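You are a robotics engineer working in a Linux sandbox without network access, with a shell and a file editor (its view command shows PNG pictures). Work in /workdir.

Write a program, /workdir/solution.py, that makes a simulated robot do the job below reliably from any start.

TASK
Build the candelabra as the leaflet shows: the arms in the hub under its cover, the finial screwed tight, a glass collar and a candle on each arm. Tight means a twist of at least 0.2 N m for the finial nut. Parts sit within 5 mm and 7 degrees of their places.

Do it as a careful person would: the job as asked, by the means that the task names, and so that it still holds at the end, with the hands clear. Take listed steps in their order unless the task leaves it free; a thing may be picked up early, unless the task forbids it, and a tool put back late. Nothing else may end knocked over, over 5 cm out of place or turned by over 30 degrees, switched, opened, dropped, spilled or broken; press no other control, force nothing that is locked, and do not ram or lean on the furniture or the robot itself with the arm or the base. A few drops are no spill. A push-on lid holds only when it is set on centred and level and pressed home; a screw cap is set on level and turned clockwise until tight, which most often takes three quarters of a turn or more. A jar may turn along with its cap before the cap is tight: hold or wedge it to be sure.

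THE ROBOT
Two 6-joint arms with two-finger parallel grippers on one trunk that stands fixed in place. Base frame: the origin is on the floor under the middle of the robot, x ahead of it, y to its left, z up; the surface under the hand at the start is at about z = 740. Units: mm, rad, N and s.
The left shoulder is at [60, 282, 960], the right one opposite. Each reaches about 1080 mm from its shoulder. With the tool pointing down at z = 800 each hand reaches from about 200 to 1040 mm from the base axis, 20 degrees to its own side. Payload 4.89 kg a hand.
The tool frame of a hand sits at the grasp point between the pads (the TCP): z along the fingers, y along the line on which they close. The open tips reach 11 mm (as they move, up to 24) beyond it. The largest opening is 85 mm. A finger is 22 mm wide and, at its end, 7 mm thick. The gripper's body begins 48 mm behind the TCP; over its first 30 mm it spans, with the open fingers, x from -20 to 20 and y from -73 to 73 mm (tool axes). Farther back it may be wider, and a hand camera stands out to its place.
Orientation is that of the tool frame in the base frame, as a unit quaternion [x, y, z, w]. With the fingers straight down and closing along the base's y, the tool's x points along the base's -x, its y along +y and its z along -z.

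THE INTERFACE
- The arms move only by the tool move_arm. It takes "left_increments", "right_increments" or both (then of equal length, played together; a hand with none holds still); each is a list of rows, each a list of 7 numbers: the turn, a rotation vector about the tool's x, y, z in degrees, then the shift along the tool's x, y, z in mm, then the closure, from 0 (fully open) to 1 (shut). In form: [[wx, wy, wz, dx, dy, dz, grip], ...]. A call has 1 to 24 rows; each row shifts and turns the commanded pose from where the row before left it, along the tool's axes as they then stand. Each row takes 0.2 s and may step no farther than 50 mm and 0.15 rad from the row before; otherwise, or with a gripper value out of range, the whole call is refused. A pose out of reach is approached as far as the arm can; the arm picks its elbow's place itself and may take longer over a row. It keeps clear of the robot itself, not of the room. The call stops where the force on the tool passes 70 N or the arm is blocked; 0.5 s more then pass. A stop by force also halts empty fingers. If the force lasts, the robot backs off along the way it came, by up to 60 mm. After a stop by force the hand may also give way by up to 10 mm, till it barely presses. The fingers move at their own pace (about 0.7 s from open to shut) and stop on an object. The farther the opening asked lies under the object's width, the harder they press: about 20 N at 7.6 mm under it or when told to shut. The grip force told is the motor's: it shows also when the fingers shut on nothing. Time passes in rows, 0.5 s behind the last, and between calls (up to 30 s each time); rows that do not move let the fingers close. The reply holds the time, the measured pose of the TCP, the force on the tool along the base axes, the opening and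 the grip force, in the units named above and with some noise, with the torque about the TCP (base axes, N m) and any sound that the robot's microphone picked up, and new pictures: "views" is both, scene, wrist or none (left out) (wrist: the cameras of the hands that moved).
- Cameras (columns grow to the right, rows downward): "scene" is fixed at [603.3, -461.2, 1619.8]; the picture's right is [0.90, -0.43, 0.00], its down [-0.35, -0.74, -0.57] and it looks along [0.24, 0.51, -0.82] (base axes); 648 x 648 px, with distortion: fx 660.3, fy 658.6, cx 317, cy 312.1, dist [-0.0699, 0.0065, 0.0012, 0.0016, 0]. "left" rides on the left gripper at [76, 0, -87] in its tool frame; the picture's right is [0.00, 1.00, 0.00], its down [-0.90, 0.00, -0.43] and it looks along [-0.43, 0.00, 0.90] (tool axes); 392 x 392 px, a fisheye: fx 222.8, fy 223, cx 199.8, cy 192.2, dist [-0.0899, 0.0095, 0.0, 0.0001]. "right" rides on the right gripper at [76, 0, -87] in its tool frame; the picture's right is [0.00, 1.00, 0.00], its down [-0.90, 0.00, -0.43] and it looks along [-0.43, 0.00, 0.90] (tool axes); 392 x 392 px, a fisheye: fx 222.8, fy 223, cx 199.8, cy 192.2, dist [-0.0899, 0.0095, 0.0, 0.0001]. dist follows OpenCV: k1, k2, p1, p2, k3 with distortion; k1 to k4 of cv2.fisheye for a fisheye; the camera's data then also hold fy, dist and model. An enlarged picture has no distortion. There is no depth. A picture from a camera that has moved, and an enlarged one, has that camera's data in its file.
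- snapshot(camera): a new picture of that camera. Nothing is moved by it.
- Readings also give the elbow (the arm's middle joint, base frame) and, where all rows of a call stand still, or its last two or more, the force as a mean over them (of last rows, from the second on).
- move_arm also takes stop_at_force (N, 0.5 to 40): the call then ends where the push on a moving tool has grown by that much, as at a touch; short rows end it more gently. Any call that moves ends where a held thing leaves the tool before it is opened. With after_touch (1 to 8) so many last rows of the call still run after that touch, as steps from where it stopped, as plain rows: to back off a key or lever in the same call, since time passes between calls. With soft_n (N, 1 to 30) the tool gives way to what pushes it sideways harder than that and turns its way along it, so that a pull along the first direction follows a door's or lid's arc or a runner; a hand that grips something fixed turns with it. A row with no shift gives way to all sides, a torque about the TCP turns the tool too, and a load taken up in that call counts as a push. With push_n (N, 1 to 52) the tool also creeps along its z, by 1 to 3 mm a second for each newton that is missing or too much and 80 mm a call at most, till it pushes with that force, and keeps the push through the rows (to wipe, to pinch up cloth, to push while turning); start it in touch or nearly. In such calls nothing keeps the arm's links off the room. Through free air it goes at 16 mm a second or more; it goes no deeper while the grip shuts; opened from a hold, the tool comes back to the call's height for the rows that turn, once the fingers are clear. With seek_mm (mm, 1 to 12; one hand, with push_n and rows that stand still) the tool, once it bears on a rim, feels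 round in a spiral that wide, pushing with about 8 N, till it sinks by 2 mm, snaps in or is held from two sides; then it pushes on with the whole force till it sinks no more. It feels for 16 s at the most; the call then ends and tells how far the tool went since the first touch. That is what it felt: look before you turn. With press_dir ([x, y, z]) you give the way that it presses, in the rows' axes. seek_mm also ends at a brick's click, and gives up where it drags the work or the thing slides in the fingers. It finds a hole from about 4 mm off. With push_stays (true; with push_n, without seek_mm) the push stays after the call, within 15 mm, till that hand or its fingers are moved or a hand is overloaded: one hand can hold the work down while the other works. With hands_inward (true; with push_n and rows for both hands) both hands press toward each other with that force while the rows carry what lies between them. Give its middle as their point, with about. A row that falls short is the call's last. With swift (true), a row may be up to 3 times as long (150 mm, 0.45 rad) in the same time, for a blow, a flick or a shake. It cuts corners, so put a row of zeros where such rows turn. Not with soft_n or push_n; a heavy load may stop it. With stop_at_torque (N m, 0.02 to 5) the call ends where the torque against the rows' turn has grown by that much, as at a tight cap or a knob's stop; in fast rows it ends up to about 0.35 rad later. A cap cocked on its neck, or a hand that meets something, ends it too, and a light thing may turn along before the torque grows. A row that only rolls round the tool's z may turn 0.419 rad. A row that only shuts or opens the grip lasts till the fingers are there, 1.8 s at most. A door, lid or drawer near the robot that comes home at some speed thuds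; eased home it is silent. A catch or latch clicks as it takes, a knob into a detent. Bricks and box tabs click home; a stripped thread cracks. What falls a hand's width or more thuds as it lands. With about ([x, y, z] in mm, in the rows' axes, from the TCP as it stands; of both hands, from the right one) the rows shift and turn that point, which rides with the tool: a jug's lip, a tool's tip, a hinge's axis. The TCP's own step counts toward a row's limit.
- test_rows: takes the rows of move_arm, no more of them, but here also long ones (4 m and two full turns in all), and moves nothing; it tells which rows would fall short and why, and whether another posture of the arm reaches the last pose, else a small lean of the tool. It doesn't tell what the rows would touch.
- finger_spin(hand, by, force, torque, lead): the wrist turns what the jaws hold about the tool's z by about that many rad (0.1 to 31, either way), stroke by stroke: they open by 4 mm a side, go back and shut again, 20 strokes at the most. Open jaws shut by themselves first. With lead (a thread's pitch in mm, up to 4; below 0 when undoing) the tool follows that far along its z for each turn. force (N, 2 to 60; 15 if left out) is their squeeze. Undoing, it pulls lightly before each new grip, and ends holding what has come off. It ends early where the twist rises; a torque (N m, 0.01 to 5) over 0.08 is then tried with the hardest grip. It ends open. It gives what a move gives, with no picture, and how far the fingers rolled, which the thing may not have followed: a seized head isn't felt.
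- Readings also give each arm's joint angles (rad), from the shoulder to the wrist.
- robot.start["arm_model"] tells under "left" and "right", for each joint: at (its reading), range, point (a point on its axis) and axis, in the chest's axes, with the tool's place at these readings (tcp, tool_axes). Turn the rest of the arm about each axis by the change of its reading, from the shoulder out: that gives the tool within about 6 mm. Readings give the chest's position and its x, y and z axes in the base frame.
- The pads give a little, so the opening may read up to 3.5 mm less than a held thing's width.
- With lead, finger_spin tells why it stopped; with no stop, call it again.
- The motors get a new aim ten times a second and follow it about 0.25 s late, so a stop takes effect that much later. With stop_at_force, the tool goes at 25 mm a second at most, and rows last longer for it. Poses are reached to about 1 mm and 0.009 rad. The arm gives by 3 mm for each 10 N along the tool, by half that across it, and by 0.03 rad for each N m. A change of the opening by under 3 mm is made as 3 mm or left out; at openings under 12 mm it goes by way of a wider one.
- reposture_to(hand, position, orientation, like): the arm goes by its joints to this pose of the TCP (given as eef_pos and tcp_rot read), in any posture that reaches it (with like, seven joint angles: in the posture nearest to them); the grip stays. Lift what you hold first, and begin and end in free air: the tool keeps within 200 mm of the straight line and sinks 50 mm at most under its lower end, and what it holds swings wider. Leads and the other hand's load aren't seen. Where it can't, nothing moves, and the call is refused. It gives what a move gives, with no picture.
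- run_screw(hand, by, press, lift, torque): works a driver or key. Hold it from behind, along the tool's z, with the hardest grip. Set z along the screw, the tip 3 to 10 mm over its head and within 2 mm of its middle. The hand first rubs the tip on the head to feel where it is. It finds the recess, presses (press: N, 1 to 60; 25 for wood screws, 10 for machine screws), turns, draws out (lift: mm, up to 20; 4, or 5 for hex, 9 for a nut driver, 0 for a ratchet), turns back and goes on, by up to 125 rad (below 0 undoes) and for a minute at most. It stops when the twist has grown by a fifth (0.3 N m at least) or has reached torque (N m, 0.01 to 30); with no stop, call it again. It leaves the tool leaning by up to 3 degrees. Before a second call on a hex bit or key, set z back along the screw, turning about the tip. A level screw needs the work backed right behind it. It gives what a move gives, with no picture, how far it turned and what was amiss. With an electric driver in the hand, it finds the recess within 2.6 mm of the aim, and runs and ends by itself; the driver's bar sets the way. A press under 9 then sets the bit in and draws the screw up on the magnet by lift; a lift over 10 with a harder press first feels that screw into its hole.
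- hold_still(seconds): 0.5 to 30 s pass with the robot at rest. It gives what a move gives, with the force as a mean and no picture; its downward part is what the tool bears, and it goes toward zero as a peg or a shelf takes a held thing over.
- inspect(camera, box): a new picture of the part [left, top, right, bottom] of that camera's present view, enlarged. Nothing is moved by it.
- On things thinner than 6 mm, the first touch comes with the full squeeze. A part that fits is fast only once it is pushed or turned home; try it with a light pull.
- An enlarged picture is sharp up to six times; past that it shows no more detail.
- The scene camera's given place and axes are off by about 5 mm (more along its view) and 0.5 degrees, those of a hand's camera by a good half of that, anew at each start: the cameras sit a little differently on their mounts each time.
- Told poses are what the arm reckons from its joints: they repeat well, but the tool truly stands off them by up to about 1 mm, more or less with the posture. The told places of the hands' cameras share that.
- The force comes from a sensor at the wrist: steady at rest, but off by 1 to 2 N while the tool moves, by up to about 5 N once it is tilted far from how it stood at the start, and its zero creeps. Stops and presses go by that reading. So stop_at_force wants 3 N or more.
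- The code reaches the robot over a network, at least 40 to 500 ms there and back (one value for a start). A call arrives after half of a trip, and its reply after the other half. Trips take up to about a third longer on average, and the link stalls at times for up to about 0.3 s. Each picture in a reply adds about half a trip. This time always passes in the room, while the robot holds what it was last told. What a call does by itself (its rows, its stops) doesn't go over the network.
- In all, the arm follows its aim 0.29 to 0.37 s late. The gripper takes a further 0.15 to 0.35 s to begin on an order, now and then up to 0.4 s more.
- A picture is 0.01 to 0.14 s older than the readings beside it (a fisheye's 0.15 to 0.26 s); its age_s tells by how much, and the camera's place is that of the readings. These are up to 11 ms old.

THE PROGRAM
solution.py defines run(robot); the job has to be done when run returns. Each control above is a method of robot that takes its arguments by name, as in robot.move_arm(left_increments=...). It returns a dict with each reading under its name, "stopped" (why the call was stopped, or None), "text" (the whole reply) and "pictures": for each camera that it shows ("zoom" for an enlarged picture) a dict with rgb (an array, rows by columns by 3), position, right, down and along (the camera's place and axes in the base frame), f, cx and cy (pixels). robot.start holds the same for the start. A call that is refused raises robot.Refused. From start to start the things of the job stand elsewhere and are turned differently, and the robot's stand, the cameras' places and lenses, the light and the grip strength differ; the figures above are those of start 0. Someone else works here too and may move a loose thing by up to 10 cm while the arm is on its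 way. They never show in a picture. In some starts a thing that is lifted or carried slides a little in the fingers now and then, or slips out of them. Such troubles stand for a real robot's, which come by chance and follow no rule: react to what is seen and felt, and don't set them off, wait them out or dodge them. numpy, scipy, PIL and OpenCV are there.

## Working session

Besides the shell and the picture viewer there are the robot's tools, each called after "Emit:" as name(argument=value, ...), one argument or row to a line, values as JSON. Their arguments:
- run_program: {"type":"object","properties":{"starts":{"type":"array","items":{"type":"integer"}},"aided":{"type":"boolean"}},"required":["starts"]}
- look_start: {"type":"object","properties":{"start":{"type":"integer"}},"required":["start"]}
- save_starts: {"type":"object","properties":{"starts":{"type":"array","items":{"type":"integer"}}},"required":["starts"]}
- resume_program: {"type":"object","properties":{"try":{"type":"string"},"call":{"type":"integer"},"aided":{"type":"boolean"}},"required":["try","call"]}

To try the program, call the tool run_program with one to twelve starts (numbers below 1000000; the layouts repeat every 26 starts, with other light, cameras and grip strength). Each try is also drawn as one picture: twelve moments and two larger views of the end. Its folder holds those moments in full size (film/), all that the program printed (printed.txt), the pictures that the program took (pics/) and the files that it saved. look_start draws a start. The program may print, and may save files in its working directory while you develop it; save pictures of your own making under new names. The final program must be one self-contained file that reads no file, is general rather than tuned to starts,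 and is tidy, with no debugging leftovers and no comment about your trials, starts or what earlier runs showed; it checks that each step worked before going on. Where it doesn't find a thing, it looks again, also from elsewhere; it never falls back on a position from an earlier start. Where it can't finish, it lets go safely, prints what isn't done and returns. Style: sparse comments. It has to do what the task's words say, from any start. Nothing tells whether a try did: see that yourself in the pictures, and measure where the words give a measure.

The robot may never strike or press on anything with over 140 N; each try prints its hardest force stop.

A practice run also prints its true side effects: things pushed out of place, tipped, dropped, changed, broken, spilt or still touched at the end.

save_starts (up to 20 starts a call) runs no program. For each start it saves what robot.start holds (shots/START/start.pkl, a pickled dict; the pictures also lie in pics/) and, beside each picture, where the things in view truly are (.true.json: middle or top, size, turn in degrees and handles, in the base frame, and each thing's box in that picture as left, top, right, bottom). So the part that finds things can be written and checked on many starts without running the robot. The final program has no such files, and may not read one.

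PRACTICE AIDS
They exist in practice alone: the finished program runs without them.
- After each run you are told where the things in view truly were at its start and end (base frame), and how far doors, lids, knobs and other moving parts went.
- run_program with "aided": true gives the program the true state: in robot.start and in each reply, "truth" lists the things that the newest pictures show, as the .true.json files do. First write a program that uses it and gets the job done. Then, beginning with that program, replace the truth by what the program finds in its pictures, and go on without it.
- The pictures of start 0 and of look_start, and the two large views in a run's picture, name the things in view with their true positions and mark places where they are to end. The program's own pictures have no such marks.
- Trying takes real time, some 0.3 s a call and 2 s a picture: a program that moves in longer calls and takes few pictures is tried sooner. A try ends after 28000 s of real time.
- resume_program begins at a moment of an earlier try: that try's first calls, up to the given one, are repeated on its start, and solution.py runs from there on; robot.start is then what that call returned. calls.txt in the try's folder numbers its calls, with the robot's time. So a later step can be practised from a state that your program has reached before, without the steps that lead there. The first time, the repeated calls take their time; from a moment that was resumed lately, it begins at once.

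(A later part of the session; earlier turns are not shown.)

```bash
cd /workdir; cat dev/a_geom.py dev/b_shapes.py dev/c_parts.py
```

```text
import collections
import copy
import functools
import itertools

import numpy as np
import cv2
from scipy import ndimage
from scipy.interpolate import CubicSpline
from scipy.spatial.transform import Rotation

HANDS = ('left', 'right')
EX, EY, EZ = np.eye(3)
DOWN = np.diag([-1.0, 1.0, -1.0])
TABLE = 740.0
BOARD = 748.0


# ---------------------------------------------------------------- geometry

def norm(v):
    return np.linalg.norm(v, axis=-1)


def unit(v):
    v = np.asarray(v, float)
    return v / np.maximum(norm(v), 1e-9)[..., None]


def rot(axis, degrees):
    v = np.radians(np.asarray(degrees, float))[..., None] * np.asarray(axis, float)
    return Rotation.from_rotvec(v.reshape(-1, 3)).as_matrix().reshape(v.shape[:-1] + (3, 3))


def pose(R=np.eye(3), p=(0, 0, 0)):
    R, p = np.asarray(R, float), np.asarray(p, float)
    T = np.zeros(np.broadcast_shapes(R.shape[:-2], p.shape[:-1]) + (4, 4))
    T[..., :3, :3], T[..., :3, 3], T[..., 3, 3] = R, p, 1
    return T


def inv(T):
    Rt = np.swapaxes(T[..., :3, :3], -1, -2)
    return pose(Rt, -(Rt @ T[..., :3, 3:])[..., 0])


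def apply(T, P):
    P = np.asarray(P, float)
    if P.ndim == 1:
        return T[..., :3, :3] @ P + T[..., :3, 3]
    return P @ np.swapaxes(T[..., :3, :3], -1, -2) + T[..., None, :3, 3]


def moved(T, d):
    return pose(T[..., :3, :3], T[..., :3, 3] + d)


def turned(T, v, about):
    R = Rotation.from_rotvec(v).as_matrix()
    return pose(R, about - R @ about) @ T


def turn_between(A, B):
    return Rotation.from_matrix(B[:3, :3] @ A[:3, :3].T).as_rotvec()


def swing(a, b):
    c = np.cross(a, b)
    return unit(c) * np.arctan2(norm(c), np.dot(a, b))


def angle(a, b):
    return np.degrees(np.arccos(np.clip(np.sum(unit(a) * unit(b), -1), -1, 1)))


def heading(v):
    return np.degrees(np.arctan2(v[..., 1], v[..., 0]))


def level(degrees):
    return rot(EZ, degrees) @ EX


def line(A, B, step=40.0, turn=0.14):
    v, d = turn_between(A, B), B[:3, 3] - A[:3, 3]
    n = max(1, int(np.ceil(max(norm(d) / step, norm(v) / turn))))
    s = np.arange(1, n + 1)[:, None] / n
    return pose(Rotation.from_rotvec(s * v).as_matrix() @ A[:3, :3], A[:3, 3] + s * d)


def lattice(*axes):
    return np.stack(np.meshgrid(*axes, indexing='ij'), -1).reshape(-1, len(axes)).astype(float)


class Chain:
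    """Kinematics of one arm, in the elbow-up posture that it starts in."""
    UPPER, FORE, ASIDE, WRIST, TOOL = 425.0, 392.0, 135.0, 100.0, 242.0

    def __init__(self, hand, start):
        model = start['arm_model'][hand]
        self.side = 1 if hand == 'left' else -1
        self.base = np.add(start['chest position'], model['point'][0])
        self.limits = np.degrees(np.delete(model['range'], 2, 0))

    def forward(self, q):
        s = self.side
        q1, q2, q3, q4, q5, q6 = np.moveaxis(q, -1, 0)
        plane = rot(EZ, -s * q1)
        elbow = self.UPPER * rot(EY, q2) @ EZ
        wrist = elbow + self.FORE * rot(EY, q2 + q3) @ EZ
        pitch = rot(EY, q2 + q3 - q4)
        knuckle = wrist - s * self.ASIDE * EY
        links = np.stack([elbow, wrist, knuckle, knuckle + self.WRIST * pitch @ EX], -2)
        links = links @ np.swapaxes(plane, -1, -2) + self.base
        R = plane @ pitch @ rot(EX, s * (q5 - 90)) @ rot(EZ, s * q6) @ DOWN
        return pose(R, links[..., 3, :] + self.TOOL * R[..., 2]), links

    def balls(self, q):
        T, links = self.forward(q)
        joints = np.concatenate([links, apply(T, (0, 0, -225))[..., None, :]], -2)
        stations = [0, 0.3, 0.5, 0.68, 0.85, 1, 1.5, 2, 2.5, 3, 4]
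        return np.array([np.interp(stations, range(5), row) for row in np.eye(5)]).T @ joints

    def inverse(self, T):
        """Joint angles in degrees, and the slack: under 0 the pose is out of reach, from 1 on it is easy."""
        s, R = self.side, T[..., :3, :3]
        w = T[..., :3, 3] - self.TOOL * R[..., 2] - self.base
        r = np.sqrt(np.maximum(w[..., 0] ** 2 + w[..., 1] ** 2 - self.ASIDE ** 2, 1))
        yaw = heading(w) + np.degrees(np.arctan2(s * self.ASIDE, r))
        R = rot(EZ, -yaw) @ R
        bend = np.degrees(np.arcsin(np.clip(R[..., 1, 2], -1, 1)))
        pitch = np.degrees(np.arctan2(-R[..., 0, 2], -R[..., 2, 2]))
        roll = heading((rot(EX, -bend) @ rot(EY, -pitch) @ R @ DOWN)[..., 0])
        x = r - self.WRIST * np.cos(np.radians(pitch))
        z = w[..., 2] + self.WRIST * np.sin(np.radians(pitch))
        span = np.hypot(x, z)
        fold = np.arccos(np.clip((span ** 2 - self.UPPER ** 2 - self.FORE ** 2) / (2 * self.UPPER * self.FORE), -1, 1))
        lift = np.arctan2(x, z) - np.arctan2(self.FORE * np.sin(fold), self.UPPER + self.FORE * np.cos(fold))
        lift, fold = np.degrees(lift), np.degrees(fold)
        q = np.stack([-s * yaw, lift, fold, lift + fold - pitch, 90 + s * bend, s * roll], -1)
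        room = np.minimum(q - self.limits[:, 0], self.limits[:, 1] - q).min(-1)
        slack = np.min([(self.UPPER + self.FORE - 10 - span) / 50, (span - 300) / 50, (room - 4) / 20,
                        (68 - np.abs(bend)) / 25, (110 - np.abs(pitch)) / 10], 0)
        return q, slack


# ---------------------------------------------------------------- shapes

def resample(points, step):
    points = np.asarray(points, float)
    s = np.r_[0, np.cumsum(norm(np.diff(points, axis=0)))]
    t = np.linspace(0, s[-1], max(2, int(round(s[-1] / step)) + 1))
    return np.stack([np.interp(t, s, c) for c in points.T], -1)


def box_distance(P, centre, half):
    d = np.abs(P - centre) - half
    return norm(np.maximum(d, 0)) + np.minimum(d.max(-1), 0)


class Field:
    """Signed distance to a filled polygon or a curve in a plane, as a table."""

    def __init__(self, points, filled, cell=0.25):
        self.cell, self.low = cell, points.min(0) - 12
        size = np.ceil((points.max(0) + 12 - self.low) / cell).astype(int)
        mask = np.zeros(size, np.uint8)
        corners = [np.round((points - self.low)[:, ::-1] / cell * 16).astype(np.int32)]
        if filled:
            cv2.fillPoly(mask, corners, 1, shift=4)
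        else:
            cv2.polylines(mask, corners, False, 1, shift=4)
        self.table = (ndimage.distance_transform_edt(mask == 0) - ndimage.distance_transform_edt(mask) + mask) * cell

    def __call__(self, a, b):
        i, j = (a - self.low[0]) / self.cell + 0.5, (b - self.low[1]) / self.cell + 0.5
        ci, cj = np.clip(i, 0, self.table.shape[0] - 1), np.clip(j, 0, self.table.shape[1] - 1)
        return np.hypot(self.table[ci.astype(int), cj.astype(int)], self.cell * np.hypot(i - ci, j - cj)) * \
            np.sign(self.table[ci.astype(int), cj.astype(int)] + 1e-9)


class Shape:
    """A rigid thing: its distance field, points on its skin, and the edges that it shows from a given eye."""

    def __init__(self, name, step=2.0):
        self.name, self.step, self.zones, self.usual = name, step, ('z',), (0, 180)
        self.solids, self.skins, self.pairs, self.creases, self.glimpses = [], [], [], [], {}

    def patch(self, P, N):
        both = np.concatenate([P, N], -1)
        self.pairs.append(np.stack([both, np.roll(both, 1, 1)], -2).reshape(-1, 2, 6))
        self.pairs.append(np.stack([both[:-1], both[1:]], -2).reshape(-1, 2, 6))

    def crease(self, P, tangent, first, second, weight):
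        self.creases.append(np.concatenate(
            [*np.broadcast_arrays(P, tangent, first, second), np.full((len(P), 1), weight)], -1))

    def lathe(self, profile, at=(0, 0, 0)):
        """The profile runs anticlockwise in (radius, height); a third number weighs that corner's edge."""
        C = np.array([p[:2] for p in profile], float)
        sides = unit(np.diff(C, axis=0))
        faces = sides[:, ::-1] * [1, -1]

        def spin(rz, count):
            a = np.arange(count) * 2 * np.pi / count
            return np.stack(np.broadcast_arrays(rz[..., :1] * np.cos(a), rz[..., :1] * np.sin(a), rz[..., 1:]), -1)

        def count_for(radius):
            return max(12, int(2 * np.pi * radius / self.step))

        for i, face in enumerate(faces):
            rz = resample(C[i:i + 2], self.step)
            rz, count = (rz[1:] + rz[:-1]) / 2, count_for(C[i:i + 2, 0].max())
            outer = face[0] > -0.01
            if outer:
                self.skins.append(spin(rz, count).reshape(-1, 3) + at)
            if outer and face[0] > 0.01:
                self.patch(spin(rz, max(count, 36)) + at, spin(np.tile(face, (len(rz), 1)), max(count, 36)))
            if i and C[i, 0] > 0:
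                count, before = count_for(C[i, 0]), faces[i - 1]
                ring = spin(C[i], count)
                weight = profile[i][2] if len(profile[i]) > 2 else float(angle(before, face) > 25)
                self.crease(ring + at, unit(np.cross(EZ, ring)), spin(before, count), spin(face, count), weight)
        field = Field(np.r_[C, C[::-1] * [-1, 1]], True)
        self.solids.append(lambda P: field(np.hypot(P[..., 0] - at[0], P[..., 1] - at[1]), P[..., 2] - at[2]))
        return self

    def tube(self, curve, radius):
        C = resample(curve, self.step)
        side = unit(np.gradient(C, axis=0)) @ [[0, 0, 1], [-1, 0, 0]]
        a = np.arange(18)[:, None] * np.pi / 9
        N = side[:, None] * np.cos(a) + EY * np.sin(a)
        P = (C @ [[1, 0, 0], [0, 0, 1]])[:, None] + radius * N
        self.patch(P, N)
        self.skins.append(P.reshape(-1, 3))
        field = Field(curve, False)
        self.solids.append(lambda Q: np.hypot(field(Q[..., 0], Q[..., 2]), Q[..., 1]) - radius)
        return self

    def prism(self, corners, top, up=EZ, weight=1.0, hole=False):
        """Edges of a flat polygon that runs anticlockwise about `up`, and of the walls that go `top` down from it."""
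        corners = np.asarray(corners, float)
        sides = unit(np.roll(corners, -1, 0) - corners)
        walls = np.cross(sides, up) * (-1 if hole else 1)
        for i, corner in enumerate(corners):
            P = resample([corner, corners[(i + 1) % len(corners)]], self.step)
            P = (P[1:] + P[:-1]) / 2
            self.crease(P, sides[i], up, walls[i], weight)
            if top:
                self.crease(P - top * up, sides[i], -up, walls[i], weight)
                P = resample([corner, corner - top * up], self.step)
                self.crease((P[1:] + P[:-1]) / 2, up, walls[i - 1], walls[i], weight)
        return self

    def box(self, low, high, weight=1.0):
        (x0, y0, z0), (x1, y1, z1) = low, high
        self.prism([(x0, y0, z1), (x1, y0, z1), (x1, y1, z1), (x0, y1, z1)], z1 - z0, weight=weight)
        centre, half = np.add(low, high) / 2, np.subtract(high, low) / 2
        P = lattice(*[resample([[a], [b]], self.step)[:, 0] for a, b in zip(low, high)])
        self.skins.append(P[box_distance(P, centre, half) > -0.01])
        self.solids.append(lambda Q: box_distance(Q, centre, half))
        return self

    def socket(self, centre, depth, weight):
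        solid, middle = self.solids.pop(), np.subtract(centre, [0, 0, depth / 2 - 5])
        self.solids.append(lambda P: np.maximum(solid(P), -box_distance(P, middle, (5.5, 4.5, depth / 2 + 5))))
        return self.prism(opening_of(*centre), 0, weight=weight, hole=True)

    def finish(self, **facts):
        self.__dict__.update(facts)
        skin = np.concatenate(self.skins)
        self.skin = skin[np.unique(np.round(skin / (2 * self.step)), axis=0, return_index=True)[1]]
        self.middle = (skin.min(0) + skin.max(0)) / 2
        self.reach = norm(skin - self.middle).max()
        self.pairs = np.concatenate(self.pairs) if self.pairs else np.zeros((0, 2, 6))
        self.offsets = np.sum(self.pairs[..., :3] * self.pairs[..., 3:], -1)
        self.normals = np.ascontiguousarray(self.pairs[..., 3:].reshape(-1, 3))
        self.creases = np.concatenate(self.creases)
        self.strides = np.cumsum(np.minimum(1.2 + 0.15 * np.arange(40), 3.5))
        self.strides = self.strides[self.strides < 2 * self.reach, None]
        return self

    def distance(self, P):
        return np.min([solid(P) for solid in self.solids], 0)

    def covers(self, eye, P):
        ray, gap = unit(eye - P), self.middle - P
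        nearest = np.sum(gap * ray, -1)
        hit = (np.sum(gap * gap, -1) - nearest ** 2 < self.reach ** 2) & (nearest > -self.reach)
        if hit.any():
            steps = np.maximum(nearest[hit] - self.reach, 1.0) + np.arange(0, min(2 * self.reach, 170), 2.5)[:, None]
            hit[hit] = self.distance(P[hit] + steps[..., None] * ray[hit]).min(0) < -0.1
        return hit

    def likelihood(self, R):
        tilt = angle(R[..., :3, 2], EZ)
        return np.where((tilt >= self.usual[0]) & (tilt <= self.usual[1]), 1.0, 0.65)

    def zone(self, P):
        axis, *cuts = self.zones
        return np.searchsorted(cuts, np.hypot(P[:, 0], P[:, 1]) if axis == 'r' else P[:, 'xyz'.index(axis)])

    def glimpse(self, direction):
        """An equal number of edge points and normals from each zone, as seen from afar."""
        key = tuple(np.round(direction * 6).astype(int))
        if key not in self.glimpses:
            P, N, weight, _ = self.edges(self.middle + 500 * unit(key), 2.0)
            zone, picks = self.zone(P), []
            for k in range(3):
                share = weight * (zone == k) if np.sum(zone == k) > 4 else weight
                picks.append(np.searchsorted(np.cumsum(share), (np.arange(PROBES) + 0.3 + 0.2 * k) / PROBES * share.sum()))
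            self.glimpses[key] = np.array([P[picks] - self.middle, N[picks]]).reshape(2, -1, 3)
        return self.glimpses[key]

    def edges(self, eye, spacing=None):
        """Edge points seen from the eye, the normals of their planes of sight, weights, and which are outlines."""
        g = (self.normals @ eye).reshape(-1, 2) - self.offsets
        cross = g[:, 0] * g[:, 1] < 0
        s = (g[cross, :1] / (g[cross, :1] - g[cross, 1:]))
        rim = self.pairs[cross, 0] * (1 - s) + self.pairs[cross, 1] * s
        C = self.creases
        sight = unit(eye - C[:, :3])
        first, second = np.sum(C[:, 6:9] * sight, -1), np.sum(C[:, 9:12] * sight, -1)
        outline = first * second < 0
        across = np.cross(C[:, 3:6], sight)
        keep = (outline | ((first > 0) & (C[:, 12] > 0))) & (norm(across) > 0.25)
        across = unit(across[keep])
        across *= np.sign(np.sum(across * (C[keep, 6:9] + C[keep, 9:12]), -1) + 1e-9)[:, None]
        P, N = np.r_[rim[:, :3], C[keep, :3]], np.r_[unit(rim[:, 3:]), across]
        weight = np.r_[np.full(len(rim), 0.7), np.where(outline[keep], np.maximum(C[keep, 12], 0.7), C[keep, 12])]
        outline = np.r_[np.ones(len(rim), bool), outline[keep]]
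        if spacing:
            cell = np.round(P / spacing) @ [1, 1e3, 1e6]
            pick = np.unique(cell, return_index=True)[1]
            P, N, weight, outline = P[pick], N[pick], weight[pick], outline[pick]
        ray = P + self.strides[:, None] * unit(eye - P)
        seen = (self.distance(ray).min(0) > -0.3) & (self.distance(P + 0.4 * N * outline[:, None]) > -0.3)
        return P[seen], N[seen], weight[seen], outline[seen]


# ---------------------------------------------------------------- the kit

SEAT, BEAD_HEIGHT, HUB_TOP, HUB_HEIGHT, COVER_HEIGHT, ROD_TOP = 40.0, 46.0, 29.7, 41.0, 22.0, 162.0
SOCKET_RADIUS, PEG, CUP, PAN, CUP_FLOOR, CUP_RIM = 19.1, 25.5, 80.0, 10.8, 16.0, 38.8


def opening_of(x, y, z):
    return np.array([(-1, -1, 0), (1, -1, 0), (1, 1, 0), (-1, 1, 0)]) * [5.25, 4.25, 0] + [x, y, z]


def attitudes(tilts, turns):
    return np.array([rot(EZ, turn) @ rot(EX, tilt) for tilt in tilts for turn in turns])


def around(step):
    return np.arange(0, 360, step)


def make_kit():
    flat, tipped = attitudes([0], [0]), attitudes([14], around(60))
    over = np.r_[attitudes([180], [0]), attitudes([166], around(60))]
    foot = Shape('foot', 3.0).lathe([(0, 0), (60, 0), (60, 5.8), (48, 10.5, 0), (36, 15.5, 0), (19.9, 21.6, 1), (8.5, 27, 0),
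                                     (14, SEAT - 1, 0), (14, SEAT), (4, SEAT, 0.5), (4, ROD_TOP - 1, 0.5),
                                     (3.2, ROD_TOP, 1.5), (0, ROD_TOP)]).finish(rests=flat, zones=('z', 15, 45))
    belly = [(25.9 * np.cos(a), 23 + 25.9 * np.sin(a), 0) for a in np.linspace(-1.093, 1.093, 9)]
    bead = Shape('bead').lathe([(4.5, 1.5, 2), (6.1, 0, 2), *belly, (4.5, BEAD_HEIGHT, 2), (4.5, 1.5)])
    bead.finish(zones=('r', 8), rests=np.concatenate([attitudes([t], around(360 / max(1, round(22 * np.sin(np.radians(t))))))
                                      for t in range(0, 181, 15)]))
    hub = Shape('hub').lathe([(4.5, 1.5), (6.1, 0), (27.5, 0, 0.5), (29, 1.5, 0.5), (29, HUB_TOP), (10, HUB_TOP, 0.5),
                              (10, HUB_HEIGHT), (4.5, HUB_HEIGHT), (4.5, 1.5)])
    for turn in around(120):
        hub.prism(opening_of(SOCKET_RADIUS, 0, HUB_TOP) @ rot(EZ, turn).T, 0, weight=2.0, hole=True)
    spins = rot(EZ, np.arange(0, 120, 15))
    hub.finish(zones=('r', 11, 26), usual=(0, 28), rests=np.r_[(np.r_[flat, tipped][:, None] @ spins).reshape(-1, 3, 3), attitudes([90], around(15)),
                           attitudes([158], around(30)), over])
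    knots = [(9, 5), (18, 4.85), (28, 0.5), (38, -10.2), (50, -19), (64, -21), (73, -17), (81, 0)]
    arm = Shape('arm').box((-5, -4, -PEG), (5, 4, 0)).box((-5, -5.75, 0), (10.4, 5.75, 10.45))
    arm.tube(CubicSpline(np.arange(8), knots)(np.linspace(0, 7, 80)), 3.85)
    arm.lathe([(0, -0.4), (4.5, -0.4, 0.5), (18, 7.75, 0.7), (18, PAN), (12.5, PAN, 0.5), (12.5, CUP_RIM), (10.9, CUP_RIM),
               (9.6, CUP_RIM - 1.2, 0.5), (9.6, CUP_FLOOR, 0.3), (0, CUP_FLOOR)], (CUP, 0, 0))
    arm.finish(zones=('x', 12, 61), usual=(0, 115), rests=attitudes([0, 25, -25, 52, -52, 70, -70, 86, -86, 102, -102, 140, -140, 180], around(6)))
    cover = Shape('cover').lathe([(4.6, 1.5), (6.2, 0), (27, 0), (27.3, 5), (26.2, 11), (22.3, 16.5, 0), (18.3, 20.5, 0),
                                  (11, COVER_HEIGHT, 0), (4.6, COVER_HEIGHT, 2), (4.6, 1.5)])
    cover.finish(zones=('r', 8), usual=(0, 28), rests=np.r_[flat, tipped, over, attitudes([35, 90, 145], around(20))])
    collar = Shape('collar').lathe([(13.45, 1.5), (15, 0), (19, 0, 0), (24.4, 3, 0), (28.1, 8, 0), (29, 14, 0), (27.2, 20),
                                    (13.45, 20), (13.45, 1.5)])
    collar.finish(zones=('r', 16), usual=(0, 28), rests=np.r_[flat, tipped, over, attitudes([35, 90, 145], around(20))])
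    finial = Shape('finial', 1.5).lathe([(0, 12), (3.8, 12, 0.3), (3.8, 1), (5.4, 0), (10.8, 0, 0), (13.8, 2.25), (13.8, 15.4),
                                         (5.15, 21.3, 0.7), (8.05, 28.5), (1.6, 42), (0, 42)])
    finial.finish(zones=('z', 8, 20), usual=(55, 130), rests=np.r_[flat, tipped, attitudes([72, 90, 112], around(10))])
    candle = Shape('candle').lathe([(0, 0), (8, 0), (9, 1), (9.3, 75.7), (7.1, 87.85, 0), (2.1, 94), (0, 94)])
    candle.finish(zones=('z', 40, 74), usual=(0, 10), rests=np.r_[flat, attitudes([70, 90, 108], around(6))])

    facing = attitudes([0], np.arange(-120, -59, 2))
    rack = Shape('rack', 4.0).box((-120, -125, 0), (120, 125, 8))
    for y in (-80, 0, 80):
        rack.box((-47, y - 8, 8), (-31, y + 8, 13), 0.5).box((-108.5, y - 9, 8), (-87.5, y + 9, 29), 0.5).socket((-98, y, 29), 19, 1.0)
    rack.lathe([(0, 8), (4, 8), (4, 18), (2.5, 19), (0, 19)], (76, -67, 0)).finish(rests=facing, zones=('z', 8.5))
    tray = Shape('tray', 4.0).box((-120, -125, 0), (120, 125, 8))
    for x in (-75, 0, 75):
        tray.lathe([(11, 8), (17.5, 8), (17.5, 24), (11, 24), (11, 8)], (x, 85, 0))
    tray.finish(rests=facing, zones=('z', 8.5))
    slope = unit([0, -260, 151])
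    sheet = np.array([(-210, 0, 5), (210, 0, 5), (210, 151, 265), (-210, 151, 265)], float)
    leaflet = Shape('leaflet', 8.0).prism(sheet, 0, slope)
    leaflet.skins.append(np.linspace(resample(sheet[[0, 3]], 8), resample(sheet[[1, 2]], 8), 53).reshape(-1, 3))
    leaflet.solids.append(lambda P: np.maximum(box_distance(P, (0, 96, 132), (210, 97, 133)), (P - sheet[0]) @ slope))
    leaflet.finish(zones=('x', -209, 209), rests=attitudes([0], np.arange(-106, -73, 1.0)))
    leaflet.reach += 30
    return {s.name: s for s in (foot, bead, hub, arm, cover, collar, finial, candle, rack, tray, leaflet)}


# ---------------------------------------------------------------- the hand

MOUNT = pose(np.array([(0, 1, 0), unit([-0.9028, 0, -0.43]), unit([-0.43, 0, 0.9028])]).T, (76, 0, -87))


def fingertip(opening):
    return np.sqrt(57.15 ** 2 - (opening / 2 - 4.5) ** 2) - 32.2


def pad_shape(opening):
    tip, corner, half, length = fingertip(opening) - 0.5, 4.3, 11.2, 37.5
    a = np.linspace(0, np.pi / 2, 4)
    end = np.c_[half - corner + corner * np.cos(a), tip - corner + corner * np.sin(a)]
    outline = np.r_[[(half, tip - length)], end, end[::-1] * [-1, 1], [(-half, tip - length)]]
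    shape = Shape('pads', 1.5)
    for side in (1, -1):
        y = side * (opening / 2 + 0.4)
        face = np.insert(outline, 1, y, 1)
        shape.prism(face[::side], 6.4, -side * EY)
        shape.crease(resample([(half, y + side * 1.3, tip - length), (half, y + side * 1.3, tip - corner)], 1.5), EZ, EX, EX, 1.0)
        shape.skins.append(face)
        shape.solids.append(lambda P, c=(0, y + side * 3.2, tip - length / 2 - 1): box_distance(P, c, (half, 3.2, length / 2 - 1)))
    return shape.finish()


class Gripper:
    """The hand at one opening, as boxes in the tool frame; each skin point has the room that it wants."""
    name = 'hand'

    def __init__(self, opening):
        w, tip = opening / 2, fingertip(opening)
        boxes = []

        def bar(a, b, wide, thick, room):
            a, b = np.array(a, float), np.array(b, float)
            along = unit(b - a)
            side = EX if abs(along[0]) < 0.5 else EY
            boxes.append((pose(np.c_[side, np.cross(along, side), along], (a + b) / 2), (wide / 2, thick / 2, norm(b - a) / 2), room))

        crank = np.radians(-4 + 44 * (1 - opening / 85))
        for s in (1, -1):
            elbow = (0, s * (31 + 33 * np.cos(crank)), -90 + 33 * np.sin(crank))
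            bar((0, s * (w + 3.4), tip - 37.5), (0, s * (w + 3.4), tip), 22, 6.8, 0)
            bar((0, s * (w + 10), tip - 42), (0, s * (w + 10), tip - 6.5), 22, 6.5, 0)
            bar((0, s * (w + 8), tip - 40), (0, s * 13, -90), 36, 12, 2)
            bar((0, s * (w + 6), tip - 45), (0, s * (w + 33), tip - 51), 26, 13, 2)
            bar((0, s * (w + 26), tip - 48), elbow, 24, 14, 3)
            bar((0, s * 30, -88), elbow, 24, 16, 3)
        bar((0, 0, -48), (0, 0, -66), 32, 50, 1.5)
        bar((0, 0, -66), (0, 0, -100), 36, 82, 2)
        bar((0, 0, -95), (0, 0, -185), 72, 72, 4)
        bar((-44, 0, -82), (-44, 0, -129), 28, 92, 4)
        bar((90.5, 0, -117), (78, 0, -90.5), 30, 30, 4)
        bar((30, 0, -127), (80, 0, -108), 16, 12, 4)
        self.frames = np.array([b[0] for b in boxes])
        self.into, self.halves = inv(self.frames), np.array([b[1] for b in boxes])
        skins, rooms = [], []
        for frame, half, room in boxes:
            P = lattice(*[resample([[-h], [h]], (3.5, 7, 7, 9, 12)[int(room)])[:, 0] for h in half])
            skins.append(apply(frame, P[box_distance(P, 0, np.array(half)) > -0.01]))
            rooms.append(np.full(len(skins[-1]), float(room)))
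        skin, room = np.concatenate(skins), np.concatenate(rooms)
        outside = self.distance(skin) > -1
        self.skin, self.room = skin[outside], room[outside]
        self.middle, self.reach = np.array([0, 0, -80.0]), 135.0

    def distance(self, P):
        return box_distance(apply(self.into, P.reshape(-1, 3)), 0, self.halves[:, None]).min(0).reshape(P.shape[:-1])

    def covers(self, eye, P):
        start = apply(self.into, eye)[:, None]
        ray = apply(self.into, P) - start + 1e-9
        a, b = (-self.halves[:, None] - start) / ray, (self.halves[:, None] - start) / ray
        enter, leave = np.minimum(a, b).max(-1), np.maximum(a, b).min(-1)
        return ((enter < leave) & (enter > 0.1) & (enter < 0.992)).any(0)


@functools.lru_cache(None)
def gripper(opening):
    return Gripper(opening)


class Ball:
    name, middle, reach = 'limb', np.zeros(3), 60.0

    def distance(self, P):
        return norm(P) - self.reach

    def covers(self, eye, P):
        ray = unit(eye - P)
        along = -np.sum(P * ray, -1)
        return (along > 0) & (along < norm(eye - P)) & (norm(P + along[:, None] * ray) < self.reach)


Grasp = collections.namedtuple('Grasp', 'tool width cost kind')


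def grasps_about(point, width, bites, cost=0.0, turns=around(15), leans=around(15)):
    """Tool poses that close across the part's axis at the point, with the fingertips a bite beyond it."""
    found = []
    for (k, bite), lean in itertools.product(enumerate(bites), leans):
        for R in rot(EZ, turns) @ rot(EY, lean) @ DOWN:
            blind = (max(30 - angle(R @ MOUNT[:3, 3], EZ), 0) / 20) ** 2
            found.append(Grasp(pose(R, point + (bite - fingertip(width)) * R[:, 2]), width, cost + blind + 0.6 * k, (bite, lean)))
    return found


@functools.lru_cache(None)
def grasps(shape):
    if shape.name == 'arm':
        found = grasps_about((4, 0, 6.5), 11.5, (5, 3), 0, turns=[0, 180], leans=range(-40, 41, 8))
        found += grasps_about((CUP, 0, 27), 25, (9, 5), 0.5)
        found = [grasp._replace(kind=k) for k, grasp in enumerate(found)]
    else:
        height, width, bites = {
            'foot': (140, 8, (12,)), 'bead': (23, 51, (11, 7)), 'hub': (22, 58, (8, 4)), 'cover': (6, 54, (3.5, 1.5, -0.5)),
            'collar': (14, 58, (8, 4)), 'finial': (9, 27, (6, 3)), 'candle': (62, 18, (12, 6))}[shape.name]
        found = grasps_about((0, 0, height), width, bites)

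    def fits(grasp):
        claw = gripper(round(grasp.width) + 3)
        return (shape.distance(apply(grasp.tool, claw.skin)) - claw.room).min() > 0
    return [grasp for grasp in found if fits(grasp)]
```

```bash
cd /workdir; cat dev/d_vision.py dev/e_search.py
```

```text
# ---------------------------------------------------------------- pictures

def edge_tensor(image):
    smooth = cv2.GaussianBlur(image, (0, 0), 0.7)
    gx, gy = cv2.Scharr(smooth, -1, 1, 0, scale=1 / 32), cv2.Scharr(smooth, -1, 0, 1, scale=1 / 32)
    return cv2.GaussianBlur(np.stack([(gx * gx - gy * gy).mean(-1), (2 * gx * gy).mean(-1)], -1), (0, 0), 0.6)


def edge_strength(slope, faint):
    return slope ** 2 / (slope ** 2 + faint ** 2) * (1 + np.minimum(slope, 0.15) / 0.15) / 2


class View:
    """A pinhole picture with its edge maps. `screens` are the shapes, with their poses, that may hide things in it."""

    def __init__(self, picture, camera, screens=()):
        self.camera, self.screens = camera, list(screens)
        self.f, self.centre = picture['f'], np.array([picture['cx'], picture['cy']])
        self.rgb = picture['rgb']
        self.size = np.array(self.rgb.shape[1::-1])
        image = np.log(self.rgb.astype(np.float32) + 25)
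        grey = image.mean(-1, keepdims=True)
        image = self.image = grey + 1.6 * (image - grey)
        self.levels, self.kept = [], np.ones(self.size[::-1], np.float32)
        for _ in range(4):
            self.levels.append(edge_tensor(image))
            image = cv2.pyrDown(image)
        self.faint = 0.012 + 2 * np.sqrt(np.percentile(norm(self.levels[0]), 20))

    def changed(self, **changes):
        view = copy.copy(self)
        view.__dict__.pop('relief', None)
        view.__dict__.update(changes)
        return view

    def behind(self, things):
        return self.changed(screens=self.screens + [(thing.shape, thing.T) for thing in things])

    def rubbed(self, dots):
        mask = np.ones_like(self.kept)
        for P, radius in dots:
            uv, depth = self.project(P)
            inside = ((uv > -10) & (uv < self.size + 10)).all(-1)
            for at, size in zip(np.round(uv[inside]).astype(int).tolist(), radius * self.f / depth[inside]):
                cv2.circle(mask, at, round(size), 0, -1)
        if mask.all():
            return self
        levels = [tensor * mask[::2 ** k, ::2 ** k, None] for k, tensor in enumerate(self.levels)]
        return self.changed(kept=self.kept * mask, levels=levels)

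    def relief(self):
        return Relief(self)

    @property
    def eye(self):
        return self.camera[:3, 3]

    def project(self, P):
        q = (P - self.eye) @ self.camera[:3, :3]
        depth = np.maximum(q[..., 2], 1.0)
        return self.centre + self.f * q[..., :2] / depth[..., None], depth

    def rays(self, uv):
        uv = (np.asarray(uv, float) - self.centre) / self.f
        return np.concatenate([uv, np.ones(uv.shape[:-1] + (1,))], -1) @ self.camera[:3, :3].T

    def at_height(self, uv, z):
        rays = self.rays(uv)
        return self.eye + rays * (z - self.eye[2]) / rays[..., 2:]

    def shows(self, P, border=3):
        uv, _ = self.project(P)
        inside = ((uv > border) & (uv < self.size - 1 - border)).all(-1)
        for shape, T in self.screens:
            if inside.any():
                back = inv(T)
                inside[inside] = ~shape.covers(apply(back, self.eye), apply(back, P[inside]))
        return inside

    def edges(self, shape, T, spacing=None):
        P, N, weight, outline = shape.edges(apply(inv(T), self.eye), spacing)
        P, N = apply(T, P), N @ T[:3, :3].T
        seen = self.shows(P)
        return P[seen], N[seen], weight[seen], outline[seen], weight.sum()

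    def search(self, P, N, width):
        """Offsets in mm along N of the picture's edges near the points, with their strengths."""
        uv, depth = self.project(P)
        normal = N @ self.camera[:3, :3]
        stretch = norm(normal[:, :2])
        normal = normal[:, :2] / stretch[:, None]
        pixel = depth / self.f * stretch
        span = 2.5 * width / np.median(pixel)
        tier = int(np.clip(np.ceil(np.log2(span / 9)), 0, len(self.levels) - 1))
        count = int(max(span / 2 ** tier, 5)) + 1
        steps = np.arange(-count, count + 1)
        at = (uv[:, None] / 2 ** tier + steps[:, None] * normal[:, None]).astype(np.float32)
        tensor = cv2.remap(self.levels[tier], at, None, cv2.INTER_LINEAR)
        energy = norm(tensor) + 1e-12
        wanted = np.stack([normal[:, 0] ** 2 - normal[:, 1] ** 2, 2 * normal[:, 0] * normal[:, 1]], -1)
        agree = np.maximum(np.sum(tensor * wanted[:, None], -1) / energy, 0)[:, 1:-1]
        g = np.sqrt(energy)
        before, here, after = g[:, :-2], g[:, 1:-1], g[:, 2:]
        peak = (here >= before) & (here > after)
        shift = np.clip((before - after) / (2 * np.minimum(before - 2 * here + after, -1e-9)), -0.5, 0.5)
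        strength = peak * agree ** 3 * edge_strength(here, self.faint)
        return (steps[1:-1] + shift) * (pixel * 2 ** tier)[:, None], strength, pixel


def match(view, P, N, width):
    offset, strength, pixel = view.search(P, N, width)
    width = np.maximum(width, 0.8 * pixel)[:, None]
    pull = strength * np.exp(-0.5 * (offset / width) ** 2)
    best = pull.max(1)
    share = pull ** 3 + 1e-12
    return np.sum(share * offset, 1) / share.sum(1), best, pixel


def tie_point(local, normal, through, sigma):
    return np.r_[local, 1.0], np.r_[normal, -np.dot(normal, through)], sigma


def tie_axis(local, normal, degrees):
    return np.r_[local, 0.0], np.r_[normal, 0.0], np.radians(degrees)


def standing(degrees=0.1):
    return [tie_axis(EZ, EX, degrees), tie_axis(EZ, EY, degrees), tie_point(np.zeros(3), EZ, TABLE * EZ, 0.7)]


def leash(shape, T, millimetres, degrees, axes=np.eye(3)):
    """Ties that keep the pose near T, along and about the columns of `axes`."""
    a, shifts, turns = axes.T, np.broadcast_to(millimetres, 3), np.broadcast_to(degrees, 3)
    return [tie_point(shape.middle, a[k], apply(T, shape.middle), shifts[k]) for k in range(3)] + \
        [tie_axis(a[k - 2] @ T[:3, :3], a[k - 1], turns[k]) for k in range(3)]


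def fit(shape, T, views, widths=(3, 2, 1.3, 0.8, 0.5, 0.35), ties=(), spacing=None, rounds=2):
    """Aligns the shape's edges with the views. Each tie holds a point or direction of it to a plane."""
    for width in widths:
        seen = [(view, view.edges(shape, T, spacing)) for view in views]
        start = T
        for _ in range(rounds):
            middle = apply(T, shape.middle)
            H, b = np.diag([1 / 0.15 ** 2] * 3 + [1 / 5.0 ** 2] * 3), np.zeros(6)
            D = T @ inv(start)
            for view, (P, N, weight, _, _) in seen:
                if len(P) < 5:
                    continue
                P, N = apply(D, P), N @ D[:3, :3].T
                offset, trust, pixel = match(view, P, N, width)
                J = np.c_[np.cross(P - middle, N), N]
                w = weight * trust / (0.15 + 0.25 * width ** 2 + 2 * pixel ** 2)
                H, b = H + (J.T * w) @ J, b + (J.T * w) @ offset
            for local, plane, sigma in ties:
                X = T @ local
                J = np.r_[np.cross(X[:3] - X[3] * middle, plane[:3]), X[3] * plane[:3]] / sigma
                H, b = H + np.outer(J, J), b - J * (plane @ X) / sigma
            step = np.linalg.solve(H, b)
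            T = moved(turned(T, step[:3], middle), step[3:])
    return T


def support(shape, T, views, width=0.5):
    """How well the views bear the pose out in all zones of the shape, from 0 to 1."""
    found, total, shown = np.zeros(3), np.zeros(3), 0.0
    for view in views:
        P, N, weight, _, whole = view.edges(shape, T)
        if len(P) >= 5:
            trust = match(view, P, N, width)[1]
            chance = (match(view, P + 5 * width * N, N, width)[1] + match(view, P - 5 * width * N, N, width)[1]) / 2
            u, v = np.round(view.project(P)[0]).astype(int).T
            zone = shape.zone(apply(inv(T), P))
            found += np.bincount(zone, weight * (trust - 0.5 * chance), 3)
            total += np.bincount(zone, weight * (0.35 + 0.65 * view.kept[v, u]), 3)
            shown += weight.sum() / whole
    if not shown:
        return 0.0
    share = np.sqrt(total) / np.sqrt(total).sum()
    return (np.prod((np.maximum(found / (total + 1), 0) + 0.03) ** share) - 0.03) * shown / (shown + 0.15)


# ---------------------------------------------------------------- finding things

CELL, LAYER, BINS, PLANE, PROBES = 3.0, 5.0, 8, 760.0, 20
BOARDS, GLASS = ('rack', 'tray'), ('bead', 'cover', 'collar')
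STANDING = BOARDS + ('leaflet', 'foot')
STOCK = (['leaflet'], ['rack', 'tray'], ['foot'], ['collar'] * 3 + ['cover', 'bead'], ['hub'], ['candle'] * 3, ['arm'] * 3,
         ['finial'])
ROOM = np.array([(480.0, -800.0), (1200.0, 950.0)])


class Relief:
    """A view's edges as they fall on a level plane, one map for each direction of edge."""

    def __init__(self, view):
        self.eye = view.eye
        rays = view.rays(lattice([0, view.size[0]], [0, view.size[1]]))
        corners = view.eye[:2] + rays[:, :2] * (PLANE - view.eye[2]) / np.minimum(rays[:, 2:], -0.02)
        self.low = np.clip(corners.min(0), ROOM[0], ROOM[1] - 30)
        self.count = np.maximum((np.minimum(corners.max(0), ROOM[1]) - self.low) / CELL, 10).astype(int)
        P = lattice(*[a + np.arange(2 * n) * CELL / 2 for a, n in zip(self.low, self.count)], [PLANE])
        P = P.reshape(*2 * self.count, 3)
        uv, depth = view.project(P)
        uv, blur = uv.astype(np.float32), 0.2 * CELL * view.f / np.median(depth)
        image = cv2.remap(cv2.GaussianBlur(view.image, (0, 0), blur), uv, None, cv2.INTER_LINEAR, borderMode=cv2.BORDER_REPLICATE)
        tensor = edge_tensor(image)
        energy = norm(tensor) + 1e-12
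        seen = view.shows(P[::2, ::2].reshape(-1, 3)).reshape(self.count).astype(np.uint8)
        seen = cv2.erode(seen, np.ones((3, 3), np.uint8)).astype(np.float32)
        strength = edge_strength(np.sqrt(energy), view.faint + 0.01) * cv2.remap(view.kept, uv, None, cv2.INTER_LINEAR)
        self.maps = np.zeros((BINS + 1, *self.count + 2), np.int16)
        for k, a in enumerate(np.arange(BINS) * 2 * np.pi / BINS):
            edge = strength * np.maximum(tensor @ np.float32([-np.cos(a), np.sin(a)]) / energy, 0) ** 2
            edge = cv2.GaussianBlur(cv2.dilate(edge, np.ones((3, 3), np.uint8)), (0, 0), 1.0)[::2, ::2] * seen
            self.maps[k, 1:-1, 1:-1] = 60 * (edge - 0.8 * cv2.GaussianBlur(edge, (0, 0), 4) * seen)
        self.maps[BINS, 1:-1, 1:-1] = 60 * cv2.GaussianBlur(seen, (0, 0), 4)

    def layer(self, xs, ys, z, which):
        scale = (self.eye[2] - PLANE) / max(self.eye[2] - z, 20)
        i, j = [np.clip(np.round((e + (v - e) * scale - low) / CELL).astype(int) + 1, 0, n + 1)
                for v, e, low, n in zip((xs, ys), self.eye, self.low, self.count)]
        return self.maps[which].take(i, -2).take(j, -1)


def sweep_tile(shape, reliefs, low, count, ground):
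    heights = ground - ((shape.skin - shape.middle) @ shape.rests[:, 2].T).min(0)
    margin = int(shape.reach / CELL) + 2
    xs, ys = [a + np.arange(-margin, n + margin + 1) * CELL for a, n in zip(low, count)]
    total = np.zeros((len(heights), 3, count[0] * len(ys)), np.int16)
    cover = np.zeros(count)
    for relief in reliefs:
        seen = relief.layer(xs[margin:-margin - 1], ys[margin:-margin - 1], PLANE, BINS) / 60
        if seen.mean() < 0.1:
            continue
        cover += seen
        sight = unit(relief.eye - [*(low + count * CELL / 2), PLANE])
        P, N = np.einsum('tij,tkpj->ktpi', shape.rests, [shape.glimpse(d) for d in sight @ shape.rests])
        tiers, tier = np.unique(np.round((P[..., 2] + heights[:, None]) / LAYER), return_inverse=True)
        volume = np.array([relief.layer(xs, ys, z, slice(BINS)) for z in tiers * LAYER])
        i, j = np.moveaxis(np.round(P[..., :2] / CELL).astype(int) + margin, -1, 0)
        turn = np.round(heading(N) * BINS / 180).astype(int) % BINS
        first = np.ravel_multi_index((tier.reshape(i.shape), turn, i, j), volume.shape)
        windows = np.lib.stride_tricks.sliding_window_view(volume.ravel(), total.shape[2])
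        for row, index in zip(total, first):
            row += windows[index.reshape(3, -1)].sum(1, dtype=np.int16)
    total = total.reshape(len(heights), 3, count[0], -1)[..., :count[1]] / np.float32(60 * PROBES * (cover + 0.7))
    total = np.prod(np.maximum(total, 0) + 0.02, 1) * np.float32(shape.likelihood(shape.rests) ** 3)[:, None, None]
    score, best = np.cbrt(total.max(0)) - 0.02, total.argmax(0)
    found = []
    for i, j in np.argwhere((score == ndimage.maximum_filter(score, 5)) & (score > 0.03)):
        R = shape.rests[best[i, j]]
        found.append((score[i, j], pose(R, [xs[i + margin], ys[j + margin], heights[best[i, j]]] - R @ shape.middle)))
    return found


def sweep(shape, views, low, high, ground=TABLE + 5):
    """Rough poses of the shape at rest with its middle between the corners, the likeliest first."""
    reliefs = [view.relief for view in views]
    low, span = np.asarray(low, float), np.subtract(high, low)
    tiles = np.ceil(span / 150)
    count = np.ceil(span / tiles / CELL).astype(int)
    found = [hit for tile in lattice(*map(np.arange, tiles))
             for hit in sweep_tile(shape, reliefs, low + tile * count * CELL, count, ground)]
    return sorted(found, key=lambda hit: -hit[0])


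class Thing:
    def __init__(self, shape, T):
        self.shape, self.name, self.T, self.score, self.lost = shape, shape.name, T, 0.0, False

    @property
    def middle(self):
        return apply(self.T, self.shape.middle)

    @property
    def skin(self):
        return apply(self.T, self.shape.skin)

    def distance(self, P):
        return self.shape.distance(apply(inv(self.T), P))

    def near(self, others, gap=0.0):
        return [o for o in others if o is not self and norm(o.middle - self.middle) < o.shape.reach + self.shape.reach + gap]

    def intrudes(self, others, depth):
        for other in self.near(others):
            gaps = other.distance(self.skin)
            if gaps.min() < -depth or (other.name not in BOARDS and np.mean(gaps < 2) > 0.2):
                return True
        return False


class Group:
    """Things that are fitted as one shape, in the frame of the base."""

    def __init__(self, things):
        self.things, self.middle = things, np.mean([thing.middle for thing in things], 0)

    def edges(self, eye, spacing):
        found = []
        for thing in self.things:
            P, N, weight, outline = thing.shape.edges(apply(inv(thing.T), eye), spacing)
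            P, N, seen = apply(thing.T, P), N @ thing.T[:3, :3].T, np.ones(len(P), bool)
            for other in thing.near(self.things, 200):
                seen &= ~other.shape.covers(apply(inv(other.T), eye), apply(inv(other.T), P))
            found.append((P[seen], N[seen], weight[seen], outline[seen]))
        return [np.concatenate(column) for column in zip(*found)]

    def zone(self, P):
        return np.zeros(len(P), int)


def colours(views, P):
    """The logarithm of the colour at the points in each view, NaN where it doesn't show them."""
    found = np.full((len(views), len(P), 3), np.nan)
    for row, view in zip(found, views):
        seen = view.shows(P)
        u, v = np.round(view.project(P[seen])[0]).astype(int).T
        row[seen] = np.log(view.rgb[v, u] + 10.0)
    return found


def table_corners(views):
    xs, ys = np.arange(520, 960, 3.0), np.arange(*ROOM[:, 1], 3.0)
    c = np.ma.masked_invalid(colours(views, lattice(xs, ys, [TABLE]))).mean(0).filled(0).reshape(len(xs), len(ys), 3)
    red, warmth = c[..., 0], c[..., 0] - c[..., 2]
    inner = np.ix_(xs > 640, np.abs(ys - 100) < 400)
    wood = (warmth > np.percentile(warmth[inner], 75) - 0.3) & (red > np.median(red[inner]) - 0.4)
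    runs, _ = ndimage.label(ndimage.binary_closing(wood.mean(0) > 0.2, np.ones(9)))
    across = runs == np.bincount(runs)[1:].argmax() + 1
    return np.array([(xs[wood[:, across].mean(1) > 0.25][0], ys[across][0]), (1040, ys[across][-1])])


def without(views, things, table=None, fixtures=False):
    """Copies of the views with the edges of known things rubbed out."""
    rubbed = []
    for view in views:
        dots = []
        for thing in things:
            rim, skin = view.edges(thing.shape, thing.T)[0], thing.skin
            if thing.name in BOARDS:
                plate = np.abs(apply(inv(thing.T), rim)).max(1) > 118
                rim, skin = (rim, skin[skin[:, 2] > BOARD + 3]) if fixtures else (rim[plate], skin[:0])
            dots += [(rim, 3.0), (skin, 1.5 * thing.shape.step)]
        if table is not None:
            (x0, y0), (x1, y1) = table
            dots.append((resample([(x1, y0, TABLE), (x0, y0, TABLE), (x0, y1, TABLE), (x1, y1, TABLE)], 3.0), 5.0))
        rubbed.append(view.rubbed(dots))
    return rubbed


def facing(thing, views):
    return [v for v in views if v.shows(thing.skin[::7]).mean() > (0.3 if thing.shape.reach < 100 else 0.1)]


def glassy(thing, views):
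    c = colours(views, thing.skin).reshape(-1, 3)
    c = c[np.isfinite(c[:, 0])]
    return np.mean((c[:, 2] > c[:, 1] + 0.1) & (c[:, 0] > c[:, 1] + 0.3)) if len(c) else 0.0


def rate(thing, views, width=0.7):
    thing.score = support(thing.shape, thing.T, facing(thing, views), width) * thing.shape.likelihood(thing.T)
    return thing.score


def candidates(shape, views, known, low, high, seeds=(), tries=10, barred=()):
    """Things of that shape that the views may show at rest among the known ones."""
    found = []
    for T in [*seeds, *(T for _, T in sweep(shape, views, low, high))]:
        thing = Thing(shape, T)
        if any(other.shape is shape and norm(other.middle - thing.middle) < 25 for other in barred):
            continue
        near = facing(thing, views)
        if not near or all(Thing(shape, moved(T, dz * EZ)).intrudes(known, 7) for dz in (0, 7)):
            continue
        if (glassy(thing, near) < 0.06) if shape.name in GLASS else (glassy(thing, near) > 0.25):
            continue
        thing.T = fit(shape, T, near, (3, 2, 1.4, 1, 0.7), standing() if shape.name in STANDING else (), 2.5)
        if TABLE - 9 < thing.skin[:, 2].min() < TABLE + 35:
            found.append(thing)
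        tries -= 1
        if tries <= 0:
            break
    return found


def holders(name, known):
    places = {('tray', 'candle'): [(x, 85, 8) for x in (-75, 0, 75)], ('rack', 'arm'): [(-98, y, 37.5) for y in (-80, 0, 80)]}
    return [thing.T @ pose(p=p) for thing in known for p in places.get((thing.name, name), [])]
```

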